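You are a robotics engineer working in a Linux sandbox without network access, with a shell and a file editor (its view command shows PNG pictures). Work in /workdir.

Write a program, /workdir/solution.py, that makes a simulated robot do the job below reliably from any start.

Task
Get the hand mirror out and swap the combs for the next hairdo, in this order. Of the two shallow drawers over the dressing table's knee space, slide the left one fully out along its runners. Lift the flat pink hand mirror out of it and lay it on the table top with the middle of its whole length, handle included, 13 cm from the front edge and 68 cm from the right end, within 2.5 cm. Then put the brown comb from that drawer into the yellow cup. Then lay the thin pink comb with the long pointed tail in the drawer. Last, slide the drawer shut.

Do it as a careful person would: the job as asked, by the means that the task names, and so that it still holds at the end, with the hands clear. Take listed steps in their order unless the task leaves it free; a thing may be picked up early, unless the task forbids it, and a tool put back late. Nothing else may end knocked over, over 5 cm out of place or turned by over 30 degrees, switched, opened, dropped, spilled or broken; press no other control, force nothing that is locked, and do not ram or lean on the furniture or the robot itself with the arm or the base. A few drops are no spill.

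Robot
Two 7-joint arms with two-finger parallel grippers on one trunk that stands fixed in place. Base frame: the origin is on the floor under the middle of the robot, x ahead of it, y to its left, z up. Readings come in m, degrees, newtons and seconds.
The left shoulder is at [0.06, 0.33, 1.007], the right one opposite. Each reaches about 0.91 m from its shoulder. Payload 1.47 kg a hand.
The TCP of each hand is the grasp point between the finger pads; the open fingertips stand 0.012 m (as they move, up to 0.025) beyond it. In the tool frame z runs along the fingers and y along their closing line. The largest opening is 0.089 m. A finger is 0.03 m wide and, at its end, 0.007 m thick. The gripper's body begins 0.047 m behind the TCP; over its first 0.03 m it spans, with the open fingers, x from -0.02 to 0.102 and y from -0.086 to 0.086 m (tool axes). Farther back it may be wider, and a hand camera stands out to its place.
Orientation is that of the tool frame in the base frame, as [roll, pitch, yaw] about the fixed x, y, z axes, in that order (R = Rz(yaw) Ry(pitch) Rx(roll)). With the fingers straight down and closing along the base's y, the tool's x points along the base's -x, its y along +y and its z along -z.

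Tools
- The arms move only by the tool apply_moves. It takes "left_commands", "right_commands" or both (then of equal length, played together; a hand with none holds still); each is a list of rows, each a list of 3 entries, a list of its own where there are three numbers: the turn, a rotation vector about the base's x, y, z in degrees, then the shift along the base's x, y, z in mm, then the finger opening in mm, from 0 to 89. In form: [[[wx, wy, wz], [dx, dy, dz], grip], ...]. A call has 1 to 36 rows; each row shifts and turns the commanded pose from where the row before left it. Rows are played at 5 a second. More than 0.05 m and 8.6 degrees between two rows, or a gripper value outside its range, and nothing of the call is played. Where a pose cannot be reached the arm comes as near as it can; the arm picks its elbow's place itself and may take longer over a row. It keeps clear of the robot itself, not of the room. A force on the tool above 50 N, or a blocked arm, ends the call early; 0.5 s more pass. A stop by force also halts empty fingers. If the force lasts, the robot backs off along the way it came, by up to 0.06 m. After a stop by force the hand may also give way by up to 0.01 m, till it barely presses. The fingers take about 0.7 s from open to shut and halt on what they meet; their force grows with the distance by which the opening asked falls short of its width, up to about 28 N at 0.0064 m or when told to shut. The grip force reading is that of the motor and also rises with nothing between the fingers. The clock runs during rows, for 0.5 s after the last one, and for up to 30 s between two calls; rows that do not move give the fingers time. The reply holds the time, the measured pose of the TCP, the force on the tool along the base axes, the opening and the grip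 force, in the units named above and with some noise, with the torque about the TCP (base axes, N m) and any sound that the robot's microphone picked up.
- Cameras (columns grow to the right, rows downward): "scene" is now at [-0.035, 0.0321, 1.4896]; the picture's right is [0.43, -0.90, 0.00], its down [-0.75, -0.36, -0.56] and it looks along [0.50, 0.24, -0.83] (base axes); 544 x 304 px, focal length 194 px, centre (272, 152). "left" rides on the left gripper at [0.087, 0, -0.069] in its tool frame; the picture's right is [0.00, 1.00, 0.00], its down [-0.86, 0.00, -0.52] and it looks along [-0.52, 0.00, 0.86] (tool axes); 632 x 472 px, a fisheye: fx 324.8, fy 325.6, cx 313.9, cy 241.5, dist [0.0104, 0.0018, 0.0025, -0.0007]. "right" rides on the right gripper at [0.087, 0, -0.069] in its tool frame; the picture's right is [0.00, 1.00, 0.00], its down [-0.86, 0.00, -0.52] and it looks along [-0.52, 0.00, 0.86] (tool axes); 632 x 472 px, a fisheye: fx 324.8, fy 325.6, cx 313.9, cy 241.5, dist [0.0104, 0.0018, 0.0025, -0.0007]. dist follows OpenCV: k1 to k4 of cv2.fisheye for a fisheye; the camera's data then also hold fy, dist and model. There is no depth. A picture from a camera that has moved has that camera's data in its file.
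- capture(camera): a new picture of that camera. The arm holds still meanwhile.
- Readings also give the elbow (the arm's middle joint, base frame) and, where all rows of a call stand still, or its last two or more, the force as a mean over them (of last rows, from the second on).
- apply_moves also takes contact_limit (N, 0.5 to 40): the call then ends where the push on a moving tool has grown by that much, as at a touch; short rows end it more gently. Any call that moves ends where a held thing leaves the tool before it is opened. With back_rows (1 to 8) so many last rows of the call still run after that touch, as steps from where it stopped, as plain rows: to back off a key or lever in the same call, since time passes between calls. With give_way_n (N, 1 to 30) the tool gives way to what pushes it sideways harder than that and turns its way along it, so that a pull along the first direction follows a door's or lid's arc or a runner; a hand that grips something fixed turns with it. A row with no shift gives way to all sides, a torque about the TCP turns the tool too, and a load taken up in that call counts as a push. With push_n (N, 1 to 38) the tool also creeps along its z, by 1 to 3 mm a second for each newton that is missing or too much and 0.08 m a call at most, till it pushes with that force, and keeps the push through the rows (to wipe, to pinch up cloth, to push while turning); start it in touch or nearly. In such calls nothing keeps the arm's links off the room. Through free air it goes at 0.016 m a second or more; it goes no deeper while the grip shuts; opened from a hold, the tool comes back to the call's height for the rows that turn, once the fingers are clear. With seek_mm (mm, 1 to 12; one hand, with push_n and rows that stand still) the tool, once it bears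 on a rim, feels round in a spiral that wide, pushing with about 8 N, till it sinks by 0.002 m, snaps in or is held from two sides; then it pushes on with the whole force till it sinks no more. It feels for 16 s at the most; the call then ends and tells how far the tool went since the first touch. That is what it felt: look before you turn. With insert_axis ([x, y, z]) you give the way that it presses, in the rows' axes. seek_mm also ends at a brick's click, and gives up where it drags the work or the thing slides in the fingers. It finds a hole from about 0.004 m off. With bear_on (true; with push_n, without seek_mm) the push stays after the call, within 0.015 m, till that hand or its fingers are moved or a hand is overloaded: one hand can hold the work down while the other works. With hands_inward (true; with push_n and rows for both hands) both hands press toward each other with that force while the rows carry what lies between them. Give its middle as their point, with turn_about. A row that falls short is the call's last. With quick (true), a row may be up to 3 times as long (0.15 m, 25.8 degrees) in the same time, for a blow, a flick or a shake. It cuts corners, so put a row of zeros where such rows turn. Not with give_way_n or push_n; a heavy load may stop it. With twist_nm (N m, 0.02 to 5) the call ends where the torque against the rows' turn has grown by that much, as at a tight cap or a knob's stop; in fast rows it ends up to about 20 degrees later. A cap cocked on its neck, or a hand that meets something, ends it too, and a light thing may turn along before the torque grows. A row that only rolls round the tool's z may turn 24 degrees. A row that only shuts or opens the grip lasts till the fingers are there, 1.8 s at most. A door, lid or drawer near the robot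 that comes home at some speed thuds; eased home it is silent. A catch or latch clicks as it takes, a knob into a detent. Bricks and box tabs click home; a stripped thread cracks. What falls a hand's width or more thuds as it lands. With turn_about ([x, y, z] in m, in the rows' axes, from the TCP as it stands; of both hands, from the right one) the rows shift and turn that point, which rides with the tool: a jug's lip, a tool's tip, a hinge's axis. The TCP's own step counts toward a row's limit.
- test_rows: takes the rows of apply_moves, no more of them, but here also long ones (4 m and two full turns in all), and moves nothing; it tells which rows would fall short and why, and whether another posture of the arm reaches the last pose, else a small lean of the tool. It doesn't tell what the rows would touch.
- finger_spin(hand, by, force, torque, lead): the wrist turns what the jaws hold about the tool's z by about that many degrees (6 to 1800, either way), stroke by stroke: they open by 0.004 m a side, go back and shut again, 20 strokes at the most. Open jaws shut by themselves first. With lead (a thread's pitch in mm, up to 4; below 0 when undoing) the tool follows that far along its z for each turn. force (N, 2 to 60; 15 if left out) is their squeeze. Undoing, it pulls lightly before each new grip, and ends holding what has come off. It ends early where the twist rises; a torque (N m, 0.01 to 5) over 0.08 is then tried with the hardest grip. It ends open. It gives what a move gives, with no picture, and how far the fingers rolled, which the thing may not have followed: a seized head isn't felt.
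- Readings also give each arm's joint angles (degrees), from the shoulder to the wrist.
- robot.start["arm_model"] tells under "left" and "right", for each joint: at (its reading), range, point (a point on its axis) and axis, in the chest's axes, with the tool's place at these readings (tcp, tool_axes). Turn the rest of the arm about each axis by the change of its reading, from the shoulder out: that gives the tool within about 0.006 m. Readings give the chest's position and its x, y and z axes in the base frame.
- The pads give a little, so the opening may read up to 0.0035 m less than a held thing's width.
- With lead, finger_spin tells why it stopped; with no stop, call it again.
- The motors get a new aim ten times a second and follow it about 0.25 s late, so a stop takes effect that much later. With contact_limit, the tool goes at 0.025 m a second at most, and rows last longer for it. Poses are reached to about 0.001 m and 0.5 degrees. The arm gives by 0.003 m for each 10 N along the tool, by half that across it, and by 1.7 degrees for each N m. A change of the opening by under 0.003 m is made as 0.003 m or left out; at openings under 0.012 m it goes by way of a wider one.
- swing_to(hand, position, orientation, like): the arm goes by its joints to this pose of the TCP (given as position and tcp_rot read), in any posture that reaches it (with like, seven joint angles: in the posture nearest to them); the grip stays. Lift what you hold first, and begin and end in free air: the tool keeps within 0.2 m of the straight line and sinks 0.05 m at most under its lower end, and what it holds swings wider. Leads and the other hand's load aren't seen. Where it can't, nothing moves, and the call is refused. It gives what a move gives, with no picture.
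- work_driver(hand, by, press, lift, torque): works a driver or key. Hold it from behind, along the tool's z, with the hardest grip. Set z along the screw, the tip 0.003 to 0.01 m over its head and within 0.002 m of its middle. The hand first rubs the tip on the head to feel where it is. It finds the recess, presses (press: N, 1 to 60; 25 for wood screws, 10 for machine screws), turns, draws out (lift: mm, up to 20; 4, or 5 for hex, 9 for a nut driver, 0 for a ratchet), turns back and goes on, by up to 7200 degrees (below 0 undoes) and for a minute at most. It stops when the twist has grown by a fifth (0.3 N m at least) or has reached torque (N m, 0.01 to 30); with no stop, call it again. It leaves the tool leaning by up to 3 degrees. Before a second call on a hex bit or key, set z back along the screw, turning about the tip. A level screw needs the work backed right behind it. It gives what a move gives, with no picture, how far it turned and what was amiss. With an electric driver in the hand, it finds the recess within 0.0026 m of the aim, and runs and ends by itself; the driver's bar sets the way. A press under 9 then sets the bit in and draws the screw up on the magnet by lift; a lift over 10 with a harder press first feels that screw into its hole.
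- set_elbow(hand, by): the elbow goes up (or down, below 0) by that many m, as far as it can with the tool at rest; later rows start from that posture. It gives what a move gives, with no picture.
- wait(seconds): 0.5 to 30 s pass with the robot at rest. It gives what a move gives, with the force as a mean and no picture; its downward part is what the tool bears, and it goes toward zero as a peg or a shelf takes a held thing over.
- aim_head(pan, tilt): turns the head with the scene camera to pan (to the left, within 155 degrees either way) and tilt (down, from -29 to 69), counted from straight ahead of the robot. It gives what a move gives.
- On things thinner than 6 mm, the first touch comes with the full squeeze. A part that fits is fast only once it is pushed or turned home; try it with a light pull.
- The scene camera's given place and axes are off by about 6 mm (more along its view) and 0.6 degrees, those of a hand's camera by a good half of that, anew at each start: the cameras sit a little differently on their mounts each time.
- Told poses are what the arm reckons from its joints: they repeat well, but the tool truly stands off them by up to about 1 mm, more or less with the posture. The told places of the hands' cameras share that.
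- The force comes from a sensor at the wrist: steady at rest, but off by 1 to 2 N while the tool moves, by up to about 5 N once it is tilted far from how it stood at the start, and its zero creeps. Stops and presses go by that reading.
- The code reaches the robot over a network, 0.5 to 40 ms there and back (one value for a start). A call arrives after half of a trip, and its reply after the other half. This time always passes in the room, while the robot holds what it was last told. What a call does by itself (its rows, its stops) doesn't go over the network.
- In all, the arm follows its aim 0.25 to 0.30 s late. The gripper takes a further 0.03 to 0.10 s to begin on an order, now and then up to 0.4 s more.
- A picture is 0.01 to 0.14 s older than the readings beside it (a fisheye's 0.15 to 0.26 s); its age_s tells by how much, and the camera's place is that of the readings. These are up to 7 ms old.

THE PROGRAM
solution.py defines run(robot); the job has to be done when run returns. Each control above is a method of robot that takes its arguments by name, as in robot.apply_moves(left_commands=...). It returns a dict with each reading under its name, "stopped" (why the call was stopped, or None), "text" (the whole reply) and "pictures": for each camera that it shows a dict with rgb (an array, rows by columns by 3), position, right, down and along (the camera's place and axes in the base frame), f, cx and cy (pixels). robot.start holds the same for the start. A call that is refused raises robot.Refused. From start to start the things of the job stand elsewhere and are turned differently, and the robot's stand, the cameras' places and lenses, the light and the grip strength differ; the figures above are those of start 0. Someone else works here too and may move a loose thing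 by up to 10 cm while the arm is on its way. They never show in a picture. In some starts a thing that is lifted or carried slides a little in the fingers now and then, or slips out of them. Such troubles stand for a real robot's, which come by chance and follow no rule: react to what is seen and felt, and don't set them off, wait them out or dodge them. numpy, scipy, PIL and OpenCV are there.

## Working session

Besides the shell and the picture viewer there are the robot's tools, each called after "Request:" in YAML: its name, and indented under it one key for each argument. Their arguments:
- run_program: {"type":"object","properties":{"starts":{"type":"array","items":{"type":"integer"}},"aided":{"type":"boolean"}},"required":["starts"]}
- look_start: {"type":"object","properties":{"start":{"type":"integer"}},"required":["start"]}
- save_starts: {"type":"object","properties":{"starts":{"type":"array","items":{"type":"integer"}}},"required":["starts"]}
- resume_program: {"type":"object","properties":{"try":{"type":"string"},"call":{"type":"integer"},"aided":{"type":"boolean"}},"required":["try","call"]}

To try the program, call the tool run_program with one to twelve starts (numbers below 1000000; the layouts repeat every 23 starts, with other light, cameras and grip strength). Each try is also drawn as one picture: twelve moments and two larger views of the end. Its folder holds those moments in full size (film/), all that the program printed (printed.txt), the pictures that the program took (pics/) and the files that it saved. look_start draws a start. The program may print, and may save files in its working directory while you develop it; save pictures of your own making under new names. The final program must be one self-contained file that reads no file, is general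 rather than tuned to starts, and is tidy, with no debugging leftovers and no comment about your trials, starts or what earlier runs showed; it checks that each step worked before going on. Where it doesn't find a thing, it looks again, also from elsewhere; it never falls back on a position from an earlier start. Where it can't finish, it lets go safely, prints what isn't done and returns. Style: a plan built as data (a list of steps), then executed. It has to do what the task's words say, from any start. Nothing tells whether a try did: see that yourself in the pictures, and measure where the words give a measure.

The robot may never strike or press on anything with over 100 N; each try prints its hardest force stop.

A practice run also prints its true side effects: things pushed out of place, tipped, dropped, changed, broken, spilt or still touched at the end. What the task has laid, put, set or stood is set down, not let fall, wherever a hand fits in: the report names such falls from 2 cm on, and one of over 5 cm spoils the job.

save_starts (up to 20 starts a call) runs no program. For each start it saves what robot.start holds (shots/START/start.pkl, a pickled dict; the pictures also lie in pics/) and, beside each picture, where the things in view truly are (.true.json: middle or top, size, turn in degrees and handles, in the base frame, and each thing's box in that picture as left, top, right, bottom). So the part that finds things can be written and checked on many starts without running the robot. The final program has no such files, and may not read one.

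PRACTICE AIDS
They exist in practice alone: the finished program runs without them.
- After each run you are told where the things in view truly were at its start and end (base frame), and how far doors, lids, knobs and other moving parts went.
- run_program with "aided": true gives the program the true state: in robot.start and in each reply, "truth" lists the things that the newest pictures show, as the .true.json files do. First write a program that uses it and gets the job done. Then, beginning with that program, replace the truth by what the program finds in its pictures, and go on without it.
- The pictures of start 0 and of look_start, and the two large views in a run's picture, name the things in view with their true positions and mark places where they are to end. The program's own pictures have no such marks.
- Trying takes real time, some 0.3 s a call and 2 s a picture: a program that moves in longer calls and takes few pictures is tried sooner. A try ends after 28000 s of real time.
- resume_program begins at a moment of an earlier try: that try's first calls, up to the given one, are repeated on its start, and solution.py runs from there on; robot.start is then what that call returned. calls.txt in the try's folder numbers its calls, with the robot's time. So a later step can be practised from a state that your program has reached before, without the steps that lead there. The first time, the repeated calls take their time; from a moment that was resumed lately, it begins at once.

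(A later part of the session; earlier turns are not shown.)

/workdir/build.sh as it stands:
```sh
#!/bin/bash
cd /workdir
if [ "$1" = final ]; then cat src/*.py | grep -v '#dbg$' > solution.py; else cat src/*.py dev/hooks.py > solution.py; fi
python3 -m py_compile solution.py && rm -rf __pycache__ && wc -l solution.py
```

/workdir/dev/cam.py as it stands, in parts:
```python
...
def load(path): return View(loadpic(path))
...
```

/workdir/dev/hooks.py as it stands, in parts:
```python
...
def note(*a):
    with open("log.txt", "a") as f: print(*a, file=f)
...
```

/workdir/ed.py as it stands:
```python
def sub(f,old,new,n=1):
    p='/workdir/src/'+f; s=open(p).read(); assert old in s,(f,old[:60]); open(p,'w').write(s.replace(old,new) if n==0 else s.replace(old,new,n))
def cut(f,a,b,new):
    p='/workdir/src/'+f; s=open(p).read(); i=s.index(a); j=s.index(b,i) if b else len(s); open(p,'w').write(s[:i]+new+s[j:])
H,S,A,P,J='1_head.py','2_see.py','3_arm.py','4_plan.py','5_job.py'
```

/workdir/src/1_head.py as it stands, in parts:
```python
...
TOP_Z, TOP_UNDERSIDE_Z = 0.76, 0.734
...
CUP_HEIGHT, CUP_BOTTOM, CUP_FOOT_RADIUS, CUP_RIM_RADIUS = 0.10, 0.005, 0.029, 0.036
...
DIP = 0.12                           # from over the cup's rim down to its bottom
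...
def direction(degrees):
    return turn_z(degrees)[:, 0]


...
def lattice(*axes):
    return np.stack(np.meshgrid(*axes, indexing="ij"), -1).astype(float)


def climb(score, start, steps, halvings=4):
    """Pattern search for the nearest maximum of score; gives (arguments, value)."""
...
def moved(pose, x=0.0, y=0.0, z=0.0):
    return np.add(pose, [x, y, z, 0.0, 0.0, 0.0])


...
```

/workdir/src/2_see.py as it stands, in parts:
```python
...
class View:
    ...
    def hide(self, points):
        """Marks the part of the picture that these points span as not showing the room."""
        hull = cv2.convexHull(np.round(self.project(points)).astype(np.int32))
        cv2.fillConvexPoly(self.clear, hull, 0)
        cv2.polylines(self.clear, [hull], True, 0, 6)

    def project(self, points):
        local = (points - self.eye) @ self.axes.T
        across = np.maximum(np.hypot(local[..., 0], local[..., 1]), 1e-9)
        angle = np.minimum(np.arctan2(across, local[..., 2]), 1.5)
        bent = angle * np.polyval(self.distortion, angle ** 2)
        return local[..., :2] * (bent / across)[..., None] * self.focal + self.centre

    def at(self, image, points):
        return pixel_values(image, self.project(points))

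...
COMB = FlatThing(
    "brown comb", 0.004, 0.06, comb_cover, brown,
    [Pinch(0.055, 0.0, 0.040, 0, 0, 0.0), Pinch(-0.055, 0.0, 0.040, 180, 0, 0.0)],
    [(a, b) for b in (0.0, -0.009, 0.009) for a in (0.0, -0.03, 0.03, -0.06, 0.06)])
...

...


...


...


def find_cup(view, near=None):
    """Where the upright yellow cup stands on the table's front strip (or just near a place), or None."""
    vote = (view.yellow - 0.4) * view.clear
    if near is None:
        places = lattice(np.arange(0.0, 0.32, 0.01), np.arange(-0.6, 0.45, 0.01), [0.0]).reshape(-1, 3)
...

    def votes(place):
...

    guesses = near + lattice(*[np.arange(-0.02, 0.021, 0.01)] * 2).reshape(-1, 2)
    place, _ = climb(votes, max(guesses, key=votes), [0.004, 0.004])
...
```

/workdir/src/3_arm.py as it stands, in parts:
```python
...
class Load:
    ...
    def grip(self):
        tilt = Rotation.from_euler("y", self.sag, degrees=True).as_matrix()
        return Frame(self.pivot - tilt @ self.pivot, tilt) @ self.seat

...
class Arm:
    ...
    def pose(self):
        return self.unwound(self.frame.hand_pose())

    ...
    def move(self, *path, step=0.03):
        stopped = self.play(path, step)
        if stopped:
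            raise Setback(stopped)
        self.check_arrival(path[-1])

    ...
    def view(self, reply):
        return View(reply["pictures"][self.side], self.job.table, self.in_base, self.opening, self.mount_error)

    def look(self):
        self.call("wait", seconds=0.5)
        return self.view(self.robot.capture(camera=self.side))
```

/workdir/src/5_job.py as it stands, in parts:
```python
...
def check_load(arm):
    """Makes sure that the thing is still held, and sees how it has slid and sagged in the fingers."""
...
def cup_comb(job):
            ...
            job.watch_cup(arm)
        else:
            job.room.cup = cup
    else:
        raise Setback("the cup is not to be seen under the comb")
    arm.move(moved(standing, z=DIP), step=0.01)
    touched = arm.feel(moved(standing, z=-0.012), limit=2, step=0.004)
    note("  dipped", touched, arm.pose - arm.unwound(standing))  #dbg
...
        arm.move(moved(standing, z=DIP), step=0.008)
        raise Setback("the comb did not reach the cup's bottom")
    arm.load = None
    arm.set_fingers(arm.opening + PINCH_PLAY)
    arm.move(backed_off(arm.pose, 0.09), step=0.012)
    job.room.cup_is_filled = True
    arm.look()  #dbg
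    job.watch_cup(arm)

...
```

```bash
cd /workdir; ./L start22 " dip " 170 | grep -v capture
```

```text
/workdir/runs/016_start22
 dip right [0.0875 -0.0423 0.9091 30.4476 80. 0. ]
86 r t164.0 [0.088 -0.0426 1.0295] [30. 80. -0.] F [0.8, 2.1, -1.2] o 0.04 28.0 q [46, 34, -20, 110, -6, -43, 15] ez 1.22 
 in hand 0.0008 2.8 like 0.80 before 0.0 0.73
 load est [0.1004 -0.0355 0.972 ] sag 2.75 true [0.0983 -0.0374 0.97 ] 80
 cup [0.086 -0.0415] [0.85 0.01] 2034.0
 dip right [0.0855 -0.0418 0.9094 30.5615 77.25 0. ]
89 r t166.2 [0.0855 -0.0418 1.0291] [31. 77. -0.] F [1.0, 2.0, -1.3] o 0.04 27.7 q [45, 32, -20, 110, -8, -40, 16] ez 1.23 
90 r t173.1 [0.0855 -0.041 0.9104] [30. 77. 0.] F [1.3, 2.0, -1.1] o 0.04 27.6 q [44, 49, -18, 107, -2, -52, 14] ez 1.16 lim2 TOUCH32
 dipped True [-0. 0.0008 0.001 -0.1813 0.15 0.0302]
 in hand -0.0035 -8.0 like 0.58 before 2.8 0.39
 load est [0.0862 -0.0406 0.8516] sag -8.0 true [0.0943 -0.0363 0.85 ] 77
93 r t178.0 [0.0856 -0.043 1.0286] [30. 77. 0.] F [1.4, 1.9, -1.6] o 0.04 28.5 q [44, 32, -18, 111, -7, -40, 14] ez 1.23 
SETBACK the comb did not reach the cup's bottom
96 r t181.4 [0.0858 -0.043 1.0589] [30. 77. 0.] F [1.2, 2.0, -1.3] o 0.04 27.5 q [43, 29, -18, 110, -8, -36, 14] ez 1.24 
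97 r t186.7 [-0.181 0.0593 0.7068] [90. -0. 0.] F [-0.1, 0.0, 0.2] o 0.04 28.3 q [49, 45, 4, 97, -5, 38, -34] ez 1.18 
 in hand 0.0020 -8.0 like 0.32 before -8.0 0.28
 load est [-0.1815 0.0018 0.6933] sag -8.0 true [-0.1815 0.0016 0.684 ] 0
100 r t188.7 [-0.1798 0.0579 0.7079] [90. -0. 0.] F [-0.2, -0.1, -0.1] o 0.04 28.7 q [49, 45, 5, 97, -5, 38, -34] ez 1.18 
101 r t191.1 [-0.1793 0.0582 0.6781] [90. -0. 0.] F [-0.2, 0.0, 0.1] o 0.04 27.7 q [49, 49, 4, 96, -6, 36, -34] ez 1.16 lim6 
102 r t192.8 [-0.1797 0.0579 0.675 ] [90. -0. 0.] F [-0.4, -0.2, 0.5] o 0.04 28.3 q [49, 49, 4, 96, -6, 35, -34] ez 1.16 lim4 TOUCH6
 laid True [0.0003 0.0002 0.0013 0.1 -0.1 0. ]
103 r t193.7 [-0.1798 0.0579 0.675 ] [90. -0. 0.] F [-0.4, 0.0, 0.0] o 0.056 0.1 q [49, 49, 4, 96, -6, 35, -34] ez 1.16 
104 r t195.3 [-0.1804 0.0575 0.7352] [90. -0. 0.] F [-0.2, 0.0, -0.2] o 0.056 0.0 q [48, 42, 5, 98, -6, 41, -34] ez 1.19 
STEP put the brown comb into the yellow cup
105 r t199.5 [-0.0199 -0.4503 1.0499] [0. 30. 22.] F [1.2, 0.9, -1.1] o 0.056 0.2 q [16, -10, -28, 124, 34, 44, -33] ez 1.30 
106 r t200.6 [-0.0199 -0.4501 1.05 ] [0. 30. 22.] F [1.1, 1.0, -0.8] o 0.0888 0.0 q [16, -10, -28, 124, 34, 43, -33] ez 1.30 
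107 swing r t201.4 [-0.0199 -0.4501 1.0498] [0. 30. 22.] F [1.1, 1.1, -0.7] o 0.0888 0.2 q [16, -10, -28, 124, 33, 44, -32] ez 1.30 
 cup [0.09 -0.045] [0.85 0. ] 2766.0
110 r t209.0 [-0.1686 0.0001 0.8784] [180. 0. -0.] F [-0.2, -0.3, 0.3] o 0.0888 0.0 q [45, 21, 3, 104, -1, 54, -131] ez 1.26 
 find brown comb [-0.18 0.0023 0.652 ] -90.0 likeness 0.88 contrast 0.78
 action Grasp right [-0.18 0.0573 0.6715 90. 0. 0. ] Pinch(along=-0.055, across=0.0, width=0.04, heading=180, lean=0, cost=0.0) None
113 r t211.7 [-0.1687 -0.0002 0.8785] [180. 0. -0.] F [-0.3, 0.1, 0.4] o 0.056 0.1 q [45, 21, 3, 105, -1, 54, -131] ez 1.26 
114 r t215.2 [-0.1801 0.0572 0.7316] [90. -0. -0.] F [-0.3, 0.2, 0.2] o 0.056 0.1 q [62, 42, -10, 98, 10, 41, -44] ez 1.19 
 find brown comb [-0.1785 0.003 0.652 ] 90.0 likeness 0.77 contrast 0.81
 action Grasp right [-0.1785 0.058 0.6715 90. 0. 0. ] Pinch(along=0.055, across=0.0, width=0.04, heading=0, lean=0, cost=0.0) None
117 r t218.3 [-0.1781 0.0579 0.7066] [90. -0. -0.] F [-0.3, 0.0, 0.1] o 0.056 0.1 q [61, 46, -10, 97, 11, 38, -44] ez 1.17 
118 r t220.1 [-0.1788 0.0584 0.6769] [90. -0. 0.] F [-0.2, 0.2, 0.0] o 0.056 0.1 q [61, 50, -10, 95, 13, 36, -46] ez 1.16 lim3 
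119 r t221.7 [-0.1784 0.0575 0.6728] [90. -0. 0.] F [-0.6, 0.0, 0.9] o 0.056 0.1 q [61, 50, -10, 95, 13, 36, -46] ez 1.15 lim3 TOUCH5
 touch True [0.0001 -0.0005 0.0013 -0.0003 -0.1 0.3 ]
120 r t222.5 [-0.1785 0.0577 0.6747] [90. -0. 0.] F [-0.2, 0.1, 0.2] o 0.056 0.0 q [61, 50, -10, 95, 13, 36, -46] ez 1.16 
121 r t223.9 [-0.1789 0.0576 0.6748] [90. -0. -0.] F [-0.1, 0.0, 0.1] o 0.04 27.3 q [61, 50, -10, 96, 13, 36, -46] ez 1.16 
122 r t225.7 [-0.1789 0.0575 0.7346] [90. 0. -0.] F [-0.1, 0.0, 0.0] o 0.04 27.5 q [62, 42, -11, 98, 11, 41, -44] ez 1.19 
 in hand 0.0005 -2.2 like 0.36 before 0.0 0.35
 load est [-0.1788 0.0027 0.713 ] sag 0 true [-0.1785 0.0006 0.712 ] 0
 cup [0.0885 -0.0445] [0.85 0. ] 2765.0
 dip right [0.088 -0.0448 0.9091 30.2579 80. 0. ]
127 r t234.7 [0.0881 -0.0442 1.029 ] [31. 80. -0.] F [0.9, 2.1, -1.2] o 0.04 28.1 q [42, 34, -16, 110, -5, -44, 12] ez 1.22 
 in hand 0.0008 2.0 like 0.79 before 0.0 0.74
 load est [0.1001 -0.0372 0.9715] sag 2.0 true [0.0983 -0.0384 0.969 ] 80
 cup [0.0865 -0.041 ] [0.92 0.01] 1858.0
 dip right [0.086 -0.0413 0.9091 30.5753 78. 0. ]
130 r t236.7 [0.0856 -0.0416 1.0292] [30. 78. 0.] F [1.0, 2.0, -1.1] o 0.04 27.5 q [42, 33, -15, 110, -5, -41, 12] ez 1.23 
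131 r t243.8 [0.0864 -0.0414 0.9102] [31. 78. -0.] F [1.0, 2.2, -0.9] o 0.04 28.3 q [41, 49, -14, 106, -1, -53, 11] ez 1.16 lim2 TOUCH33
 dipped True [0.0004 -0.0001 0.0011 -0.0422 0.0006 -0.2026]
 in hand -0.0035 -8.0 like 0.60 before 2.0 0.37
 load est [0.0877 -0.0408 0.8514] sag -8.0 true [0.0953 -0.0363 0.85 ] 78
134 r t248.7 [0.0862 -0.0414 1.0285] [31. 78. -0.] F [1.0, 2.0, -1.2] o 0.04 27.8 q [41, 32, -14, 110, -4, -40, 10] ez 1.23 
SETBACK the comb did not reach the cup's bottom
137 r t252.2 [0.0864 -0.041 1.0589] [31. 78. -0.] F [1.0, 2.1, -1.5] o 0.04 27.1 q [41, 29, -13, 110, -5, -36, 10] ez 1.24 
138 r t257.4 [-0.1795 0.0581 0.707 ] [90. -0. 0.] F [0.0, -0.2, -0.1] o 0.04 27.5 q [50, 45, 3, 97, -3, 38, -36] ez 1.18 
 in hand 0.0080 -3.0 like 0.32 before -8.0 0.27
 load est [-0.1806 0.001 0.6933] sag -8.0 true [-0.1805 0.0016 0.684 ] 0
141 r t259.5 [-0.1803 0.0584 0.7077] [90. -0. -0.] F [-0.1, -0.1, -0.1] o 0.04 28.0 q [51, 45, 2, 97, -3, 38, -36] ez 1.18 
142 r t261.8 [-0.1802 0.0579 0.6782] [90. 0. 0.] F [-0.3, -0.1, -0.1] o 0.04 27.6 q [50, 49, 3, 96, -3, 35, -36] ez 1.16 lim6 
143 r t263.6 [-0.1799 0.058 0.6746] [90. -0. 0.] F [-0.2, 0.1, 0.6] o 0.04 28.2 q [50, 49, 3, 96, -3, 35, -36] ez 1.16 lim4 TOUCH6
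 laid True [0.0001 0.0003 0.0009 0.1 -0. 0.1 ]
144 r t264.5 [-0.1799 0.0571 0.6749] [90. -0. 0.] F [-0.2, -0.1, 0.0] o 0.056 0.0 q [50, 49, 3, 96, -3, 35, -36] ez 1.16 
145 r t266.1 [-0.181 0.0565 0.7345] [90. -0. 0.] F [-0.3, -0.1, 0.0] o 0.056 0.0 q [50, 41, 3, 98, -3, 40, -36] ez 1.19 
STEP put the brown comb into the yellow cup
146 r t270.2 [-0.0203 -0.4491 1.0497] [0. 30. 22.] F [1.1, 0.9, -1.3] o 0.056 0.1 q [24, -11, -34, 124, 31, 43, -30] ez 1.30 
147 r t271.4 [-0.0201 -0.4493 1.0497] [0. 30. 22.] F [1.0, 1.1, -0.7] o 0.0888 0.0 q [24, -11, -34, 124, 31, 43, -30] ez 1.30 
148 swing r t272.2 [-0.0199 -0.4505 1.0499] [0. 30. 22.] F [0.9, 1.0, -0.8] o 0.0888 0.0 q [23, -11, -34, 124, 31, 43, -31] ez 1.30 
 cup [0.09 -0.045] [0.85 0. ] 2766.0
151 r t279.8 [-0.1687 0.0003 0.8788] [-180. 0. 0.] F [-0.1, 0.0, 0.0] o 0.0888 0.1 q [47, 21, 1, 104, -1, 55, -132] ez 1.26 
 find brown comb [-0.1807 0.0023 0.652 ] 90.0 likeness 0.88 contrast 0.79
 action Grasp right [-0.1807 0.0573 0.6715 90. 0. 0. ] Pinch(along=0.055, across=0.0, width=0.04, heading=0, lean=0, cost=0.0) None
154 r t282.6 [-0.169 -0.0002 0.8786] [-180. 0. 0.] F [-0.2, -0.1, 0.1] o 0.056 0.0 q [47, 21, 1, 104, -1, 55, -132] ez 1.26 
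155 r t286.0 [-0.181 0.0577 0.7316] [90. -0. -0.] F [-0.1, 0.1, 0.3] o 0.056 0.0 q [65, 43, -14, 98, 14, 41, -46] ez 1.19 
 find brown comb [-0.1785 0.003 0.652 ] -90.0 likeness 0.77 contrast 0.81
 action Grasp right [-0.1785 0.058 0.6715 90. 0. 0. ] Pinch(along=-0.055, across=0.0, width=0.04, heading=180, lean=0, cost=0.0) None
158 r t289.2 [-0.1785 0.0577 0.7069] [90. 0. -0.] F [0.0, 0.0, 0.3] o 0.056 0.1 q [63, 46, -12, 97, 15, 38, -47] ez 1.17 
159 r t290.9 [-0.1786 0.058 0.6767] [90. -0. -0.] F [-0.2, 0.0, 0.0] o 0.056 0.0 q [63, 50, -12, 95, 15, 36, -47] ez 1.16 lim3 
160 r t292.6 [-0.1785 0.0581 0.6724] [90. -0. -0.] F [-0.1, -0.2, 0.3] o 0.056 0.0 q [63, 51, -11, 95, 15, 36, -47] ez 1.15 lim3 TOUCH6
 touch True [-0. 0.0001 0.0009 0.1 -0.1 -0. ]
161 r t293.4 [-0.1787 0.0582 0.675 ] [90. -0. -0.] F [-0.1, -0.1, -0.2] o 0.056 0.2 q [63, 50, -11, 95, 15, 36, -47] ez 1.15 
162 r t295.1 [-0.1788 0.0583 0.6751] [90. -0. -0.] F [-0.6, -0.1, 1.6] o 0.04 27.9 q [63, 50, -11, 95, 15, 36, -47] ez 1.15 
163 r t297.0 [-0.1789 0.0581 0.7342] [90. -0. -0.] F [0.0, 0.0, -0.2] o 0.04 27.8 q [63, 43, -12, 97, 13, 42, -45] ez 1.19 
 in hand -0.0005 -2.2 like 0.37 before 0.0 0.35
 load est [-0.1791 0.0032 0.7128] sag 0 true [-0.1795 0.0016 0.712 ] 0
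 cup [0.09 -0.045] [0.85 0. ] 2765.0
 dip right [0.0895 -0.0453 0.9091 30.1645 80. 0. ]
168 r t306.0 [0.0898 -0.0453 1.0297] [30. 80. 0.] F [1.0, 2.0, -1.6] o 0.04 27.8 q [39, 33, -12, 110, -4, -43, 9] ez 1.22 
 in hand -0.0007 2.8 like 0.79 before 0.0 0.74
 load est [0.1023 -0.0382 0.972 ] sag 2.75 true [0.1003 -0.0394 0.97 ] 80
 cup [0.0865 -0.041 ] [0.86 0.01] 2048.0
 dip right [0.086 -0.0413 0.9094 30.5753 77.25 0. ]
171 r t308.1 [0.0855 -0.0417 1.0289] [31. 77. -0.] F [0.9, 2.0, -1.3] o 0.04 27.8 q [39, 32, -12, 111, -4, -39, 9] ez 1.23 
172 r t314.9 [0.0861 -0.0413 0.9104] [31. 77. -0.] F [0.8, 1.8, -0.5] o 0.04 27.7 q [38, 48, -10, 107, -2, -52, 8] ez 1.16 lim2 TOUCH32
 dipped True [0.0001 -0. 0.001 0.2248 0.0503 -0.152 ]
 in hand 0.0035 -7.2 like 0.61 before 2.8 0.41
 load est [0.0874 -0.0406 0.8513] sag -7.25 true [0.0943 -0.0363 0.85 ] 77
175 r t319.8 [0.0855 -0.0414 1.0288] [31. 77. -0.] F [1.0, 2.1, -1.3] o 0.04 27.7 q [38, 32, -10, 111, -4, -39, 8] ez 1.23 
SETBACK the comb did not reach the cup's bottom
178 r t323.2 [0.0859 -0.0415 1.059 ] [31. 77. -0.] F [1.2, 2.0, -1.4] o 0.04 28.0 q [38, 28, -10, 110, -4, -35, 8] ez 1.24 
179 r t328.6 [-0.181 0.0584 0.707 ] [90. 0. -0.] F [-0.2, -0.1, -0.1] o 0.04 27.6 q [53, 45, 0, 98, 0, 37, -37] ez 1.18 
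 in hand -0.0035 -2.2 like 0.32 before -7.2 0.27
 load est [-0.1812 0.0011 0.6924] sag -7.25 true [-0.1815 0.0016 0.684 ] 0
182 r t330.7 [-0.1798 0.0584 0.7071] [90. 0. -0.] F [-0.2, -0.1, 0.0] o 0.04 27.6 q [53, 45, 0, 97, 0, 37, -37] ez 1.18 
183 r t332.9 [-0.18 0.058 0.6776] [90. -0. 0.] F [-0.5, 0.3, 0.3] o 0.04 28.0 q [53, 49, 0, 96, 0, 35, -38] ez 1.16 lim6 
184 r t334.4 [-0.1793 0.0577 0.675 ] [90. -0. 0.] F [-0.5, 0.0, 0.7] o 0.04 27.3 q [52, 49, 0, 96, 0, 35, -38] ez 1.16 lim4 TOUCH5
 laid True [0.0007 -0. 0.0013 0.0996 -0.1 0.5 ]
185 r t335.4 [-0.1794 0.0577 0.675 ] [90. -0. -0.] F [-0.4, -0.1, 0.2] o 0.056 0.1 q [53, 49, 0, 96, 0, 35, -38] ez 1.16 
186 r t336.9 [-0.18 0.057 0.7349] [90. -0. -0.] F [-0.1, -0.1, 0.1] o 0.056 0.0 q [52, 42, 0, 98, 0, 41, -37] ez 1.19 
STEP put the brown comb into the yellow cup
187 r t341.2 [-0.0197 -0.4496 1.0497] [0. 30. 22.] F [0.6, 1.1, -0.7] o 0.056 0.1 q [27, -11, -37, 124, 30, 43, -30] ez 1.30 
188 r t342.4 [-0.0195 -0.4488 1.0499] [0. 30. 22.] F [1.1, 1.0, -0.8] o 0.0888 0.1 q [27, -11, -37, 124, 30, 43, -30] ez 1.30 
189 swing r t343.3 [-0.0198 -0.4498 1.05 ] [0. 30. 22.] F [1.0, 0.9, -0.7] o 0.0888 0.1 q [22, -11, -33, 124, 32, 43, -31] ez 1.30 
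 cup [0.09 -0.045] [0.85 0. ] 2765.0
192 r t350.8 [-0.1689 -0.0001 0.8791] [-180. -0. -0.] F [-0.6, 0.6, 0.2] o 0.0888 0.0 q [46, 21, 2, 105, -1, 54, -131] ez 1.26 
 find brown comb [-0.18 0.0023 0.652 ] -90.0 likeness 0.88 contrast 0.78
 action Grasp right [-0.18 0.0573 0.6715 90. 0. 0. ] Pinch(along=-0.055, across=0.0, width=0.04, heading=180, lean=0, cost=0.0) None
195 r t353.8 [-0.1689 -0.0001 0.8792] [-180. -0. -0.] F [-0.3, -0.1, 0.3] o 0.056 0.0 q [46, 21, 2, 105, -1, 54, -132] ez 1.26 
196 r t357.1 [-0.1798 0.0579 0.731 ] [90. 0. 0.] F [-0.4, 0.0, 0.5] o 0.056 0.0 q [64, 43, -13, 98, 14, 41, -46] ez 1.19 
 find brown comb [-0.1777 0.003 0.652 ] -90.0 likeness 0.77 contrast 0.82
 action Grasp right [-0.1777 0.058 0.6715 90. 0. 0. ] Pinch(along=-0.055, across=0.0, width=0.04, heading=180, lean=0, cost=0.0) None
199 r t360.3 [-0.1776 0.0576 0.7062] [90. 0. 0.] F [-0.2, 0.1, 0.3] o 0.056 0.1 q [63, 46, -12, 97, 14, 39, -46] ez 1.17 
200 r t362.1 [-0.1777 0.0584 0.6769] [90. 0. 0.] F [-0.1, -0.1, 0.2] o 0.056 0.0 q [62, 50, -11, 95, 14, 36, -47] ez 1.16 lim3 
201 r t363.9 [-0.1775 0.0585 0.6724] [90. -0. -0.] F [-0.4, -0.2, 1.0] o 0.056 0.2 q [62, 50, -11, 95, 14, 35, -47] ez 1.15 lim3 TOUCH6
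 touch True [0.0002 0.0005 0.0009 0.4 -0. -0.3 ]
202 r t364.6 [-0.1779 0.0578 0.675 ] [90. 0. -0.] F [-0.3, 0.0, 0.1] o 0.056 0.1 q [62, 50, -11, 96, 14, 35, -47] ez 1.16 
203 r t366.3 [-0.1778 0.058 0.675 ] [90. 0. -0.] F [0.0, 0.3, 1.9] o 0.04 27.7 q [62, 50, -11, 96, 14, 35, -47] ez 1.16 
204 r t368.3 [-0.1777 0.0579 0.7347] [90. -0. -0.] F [-0.3, -0.1, 0.0] o 0.04 27.3 q [63, 42, -12, 98, 12, 41, -45] ez 1.19 
 in hand -0.0007 0.8 like 0.40 before 0.0 0.40
 load est [-0.1775 0.0028 0.7125] sag 0 true [-0.1775 0.0006 0.712 ] 0
 cup [0.09 -0.045] [0.86 0. ] 2765.0
 dip right [0.0895 -0.0453 0.9091 30.1645 80. 0. ]
209 r t377.2 [0.0894 -0.0453 1.0298] [30. 80. 0.] F [1.1, 2.0, -1.0] o 0.04 28.1 q [40, 34, -13, 110, -3, -43, 9] ez 1.22 
 in hand 0.0000 2.0 like 0.79 before 0.0 0.75
 load est [0.0993 -0.0391 0.9717] sag 0 true [0.0993 -0.0394 0.969 ] 80
 cup [0.0875 -0.0405] [0.99 0.01] 1412.0
 dip right [0.087 -0.0408 0.9091 30.5692 80. 0. ]
212 r t379.3 [0.0871 -0.0415 1.0292] [31. 80. 0.] F [1.0, 2.0, -1.2] o 0.04 27.8 q [40, 34, -12, 110, -4, -43, 10] ez 1.22 
213 r t386.4 [0.0866 -0.0409 0.9111] [31. 80. -0.] F [0.9, 2.2, -0.6] o 0.04 27.5 q [38, 50, -11, 105, -1, -56, 8] ez 1.15 lim2 TOUCH32
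 dipped True [-0.0003 -0.0001 0.002 0.2403 0.3006 -0.1677]
 in hand 0.0035 -11.5 like 0.55 before 0.0 0.29
 load est [0.0869 -0.0409 0.8529] sag -11.5 true [0.0974 -0.0343 0.851 ] 80
216 r t391.2 [0.0869 -0.041 1.0295] [31. 80. -0.] F [0.9, 2.2, -1.3] o 0.04 27.5 q [38, 34, -11, 110, -4, -44, 8] ez 1.22 
SETBACK the comb did not reach the cup's bottom
219 r t394.7 [0.087 -0.0412 1.0601] [31. 80. 0.] F [1.0, 1.9, -1.2] o 0.04 27.7 q [38, 30, -10, 110, -4, -39, 8] ez 1.24 
220 r t400.3 [-0.1807 0.0594 0.7083] [90. 0. -0.] F [0.0, 0.1, 0.1] o 0.04 27.7 q [55, 45, -3, 97, 3, 38, -39] ez 1.18 
 in hand -0.0012 -11.5 like 0.34 before -11.5 0.33
 load est [-0.1809 0.002 0.6986] sag -11.5 true [-0.1805 0.0016 0.686 ] 0
223 r t402.4 [-0.1798 0.059 0.7094] [90. -0. -0.] F [-0.3, 0.0, 0.0] o 0.04 27.6 q [55, 45, -3, 97, 3, 38, -39] ez 1.18 
224 r t404.7 [-0.1809 0.0581 0.6771] [90. -0. -0.] F [-0.2, -0.2, 0.2] o 0.04 27.7 q [55, 49, -2, 96, 3, 35, -39] ez 1.16 lim6 
225 r t406.4 [-0.1801 0.0586 0.675 ] [90. 0. -0.] F [-0.1, 0.0, 0.5] o 0.04 27.4 q [55, 49, -2, 96, 3, 34, -39] ez 1.16 lim4 TOUCH6
 laid True [-0.0001 0.0001 0.0013 -0.0005 0.3 -0.2 ]
226 r t407.4 [-0.1802 0.0585 0.675 ] [90. 0. -0.] F [-0.2, -0.1, 0.1] o 0.056 0.0 q [55, 49, -2, 96, 3, 34, -39] ez 1.16 
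227 r t409.0 [-0.1805 0.0575 0.7345] [90. 0. -0.] F [-0.2, -0.2, -0.1] o 0.056 0.0 q [55, 41, -2, 98, 2, 40, -39] ez 1.19 
cpu 21.005357639
```

```bash
cd /workdir
grep -c "def cup_shares" src/2_see.py; python3 -B - <<'E'
from ed import *
cut(S,'def find_cup(',None,'''CUP_OUTLINE = np.array([radius * direction(angle) + [0, 0, TOP_Z + height] for angle in range(0, 360, 15)
                        for radius, height in ((CUP_FOOT_RADIUS, 0.0), (CUP_RIM_RADIUS, CUP_HEIGHT))])


def cup_silhouette(view, place):
    hull = cv2.convexHull(np.round(16 * view.project(CUP_OUTLINE + [*place, 0.0])).astype(np.int32))
    return cv2.fillConvexPoly(np.zeros(view.clear.shape, np.uint8), hull, 1, shift=4)


def yellow_share(view, region):
    """How much of what shows of the region is yellow; NaN if too little of it shows."""
    shown = region * view.clear
    return np.average(view.yellow, weights=shown) if shown.sum() > 200 else np.nan


def find_cup(view, near=None):
    """Where the upright yellow cup stands on the table's front strip (or just near a place), or None."""
    vote = (view.yellow - 0.4) * view.clear
    if near is None:
        places = lattice(np.arange(0.0, 0.32, 0.01), np.arange(-0.6, 0.45, 0.01), [0.0]).reshape(-1, 3)
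        near = places[view.at(vote, places[:, None] + CUP_OUTLINE * [0.7, 0.7, 1.0]).sum(1).argmax(), :2]

    def votes(place):
        return vote[cup_silhouette(view, place) > 0].sum()

    guesses = near + lattice(*[np.arange(-0.02, 0.021, 0.01)] * 2).reshape(-1, 2)
    place, _ = climb(votes, max(guesses, key=votes), [0.004, 0.004])
    inside = cup_silhouette(view, place)
    around = cv2.dilate(inside, np.ones((21, 21), np.uint8)) - inside
    note("  cup", place, "%.2f %.2f" % (yellow_share(view, inside), yellow_share(view, around)))  #dbg
    return place if yellow_share(view, inside) > 0.5 and yellow_share(view, around) < 0.12 else None


''')
cut(J,'    found = find_cup(check_load(arm), near=cup)','        arm.move(moved(standing, z=DIP), step=0.008)','''    view = arm.look()
    view.hide(view.hand(arm.load.grip(COMB.outline)))
    note("  yellow beside the comb", yellow_share(view, cup_silhouette(view, cup)))  #dbg
    if not (touched and arm.pose[2] < standing[2] + 0.018 and yellow_share(view, cup_silhouette(view, cup)) > 0.5):
''')
E
./build.sh
```

```text
0
1255 solution.py
```

Request:
run_program:
  starts: [22]
  aided: true

```text
start 22: the program ran to its end; ended at 47 s after 30 calls; force stops 0; side effects: hand mirror was dragged, not carried; picture: runs/017_start22/film.png
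truly, at the start (base frame, m): left shallow drawer middle [0.764, 0.082, 0.665], slid to 0.0 (shut 0.0, open 0.32); dressing table front strip top [0.73, -0.3, 0.76], turned -90.0 degrees; plastic cup middle [0.684, 0.041, 0.81], turned 5.0 degrees; pink tail comb middle [0.708, 0.256, 0.762], turned -92.0 degrees; tablet power button middle [0.51, 0.423, 0.951], slid to -0.0 (shut 0.0, open 0.001); grey tablet middle [0.455, 0.425, 0.856], turned -40.0 degrees; tray release button middle [0.397, 0.322, 0.74], slid to -0.0 (shut 0.0, open 0.006); grey tablet stand middle [0.452, 0.421, 0.813], turned -40.0 degrees
truly, at the end (base frame, m): left shallow drawer middle [0.66, 0.082, 0.665], slid to 0.1036 (shut 0.0, open 0.32); hand mirror middle [0.651, 0.083, 0.656], turned -90.0 degrees; dressing table front strip top [0.73, -0.3, 0.76], turned -90.0 degrees; plastic cup middle [0.684, 0.041, 0.81], turned 5.0 degrees; pink tail comb middle [0.708, 0.256, 0.762], turned -92.0 degrees; tablet power button middle [0.51, 0.423, 0.951], slid to -0.0 (shut 0.0, open 0.001); grey tablet middle [0.455, 0.425, 0.856], turned -40.0 degrees; tray release button middle [0.397, 0.322, 0.74], slid to -0.0 (shut 0.0, open 0.006); grey tablet stand middle [0.452, 0.421, 0.813], turned -40.0 degrees; white teddy bear middle [0.771, 0.535, 0.816]; high chair tray middle [0.399, 0.478, 0.741], slid to 0.0 (shut 0.0, open 0.07); pink silk peony middle [0.86, 0.63, 0.937], turned -63.0 degrees; cream heart pot middle [0.885, 0.608, 0.914], turned -90.0 degrees; right little drawer middle [0.876, 0.535, 0.806], slid to 0.0 (shut 0.0, open 0.052); middle little drawer middle [0.876, 0.621, 0.806], slid to 0.0 (shut 0.0, open 0.052); small floral chest middle [0.887, 0.621, 0.814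], turned -90.0 degrees
truly, parts that move: left shallow drawer slides from 0 (shut) to 320 (open) mm: 0 at the start, 0 to 103.6 on the way, 103.6 at the end; tablet power button slides from 0 (shut) to 1 (open) mm: -0 at the start, -0 to -0 on the way, -0 at the end; tray release button slides from 0 (shut) to 6 (open) mm: -0 at the start, -0 to -0 on the way, -0 at the end; high chair tray slides from 0 (shut) to 70 (open) mm: 0 at the start, 0 to 0 on the way, 0 at the end; right little drawer slides from 0 (shut) to 52 (open) mm: 0 at the start, 0 to 0 on the way, 0 at the end; middle little drawer slides from 0 (shut) to 52 (open) mm: 0 at the start, 0 to 0 on the way, 0 at the end
slide the left drawer fully out: the right arm did not get where it was sent
slide the left drawer fully out: the right arm did not get where it was sent
slide the left drawer fully out: the right arm did not get where it was sent
Not done: slide the left drawer fully out; lay the hand mirror on the table top; put the brown comb into the yellow cup; lay the tail comb in the drawer; slide the drawer shut.
```

```bash
cd /workdir; ./G start22 | sed -n '/dipped/,$p' | head -40
```

```text
(no output)
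```

```bash
cd /workdir && ls && wc -l src/*
```

```text
G
L
build.sh
dev
dump.py
ed.py
mont.py
pics
pk.py
runs
shots
solution.py
src
start0
  186 src/1_head.py
  295 src/2_see.py
  208 src/3_arm.py
  167 src/4_plan.py
  360 src/5_job.py
 1216 total
```

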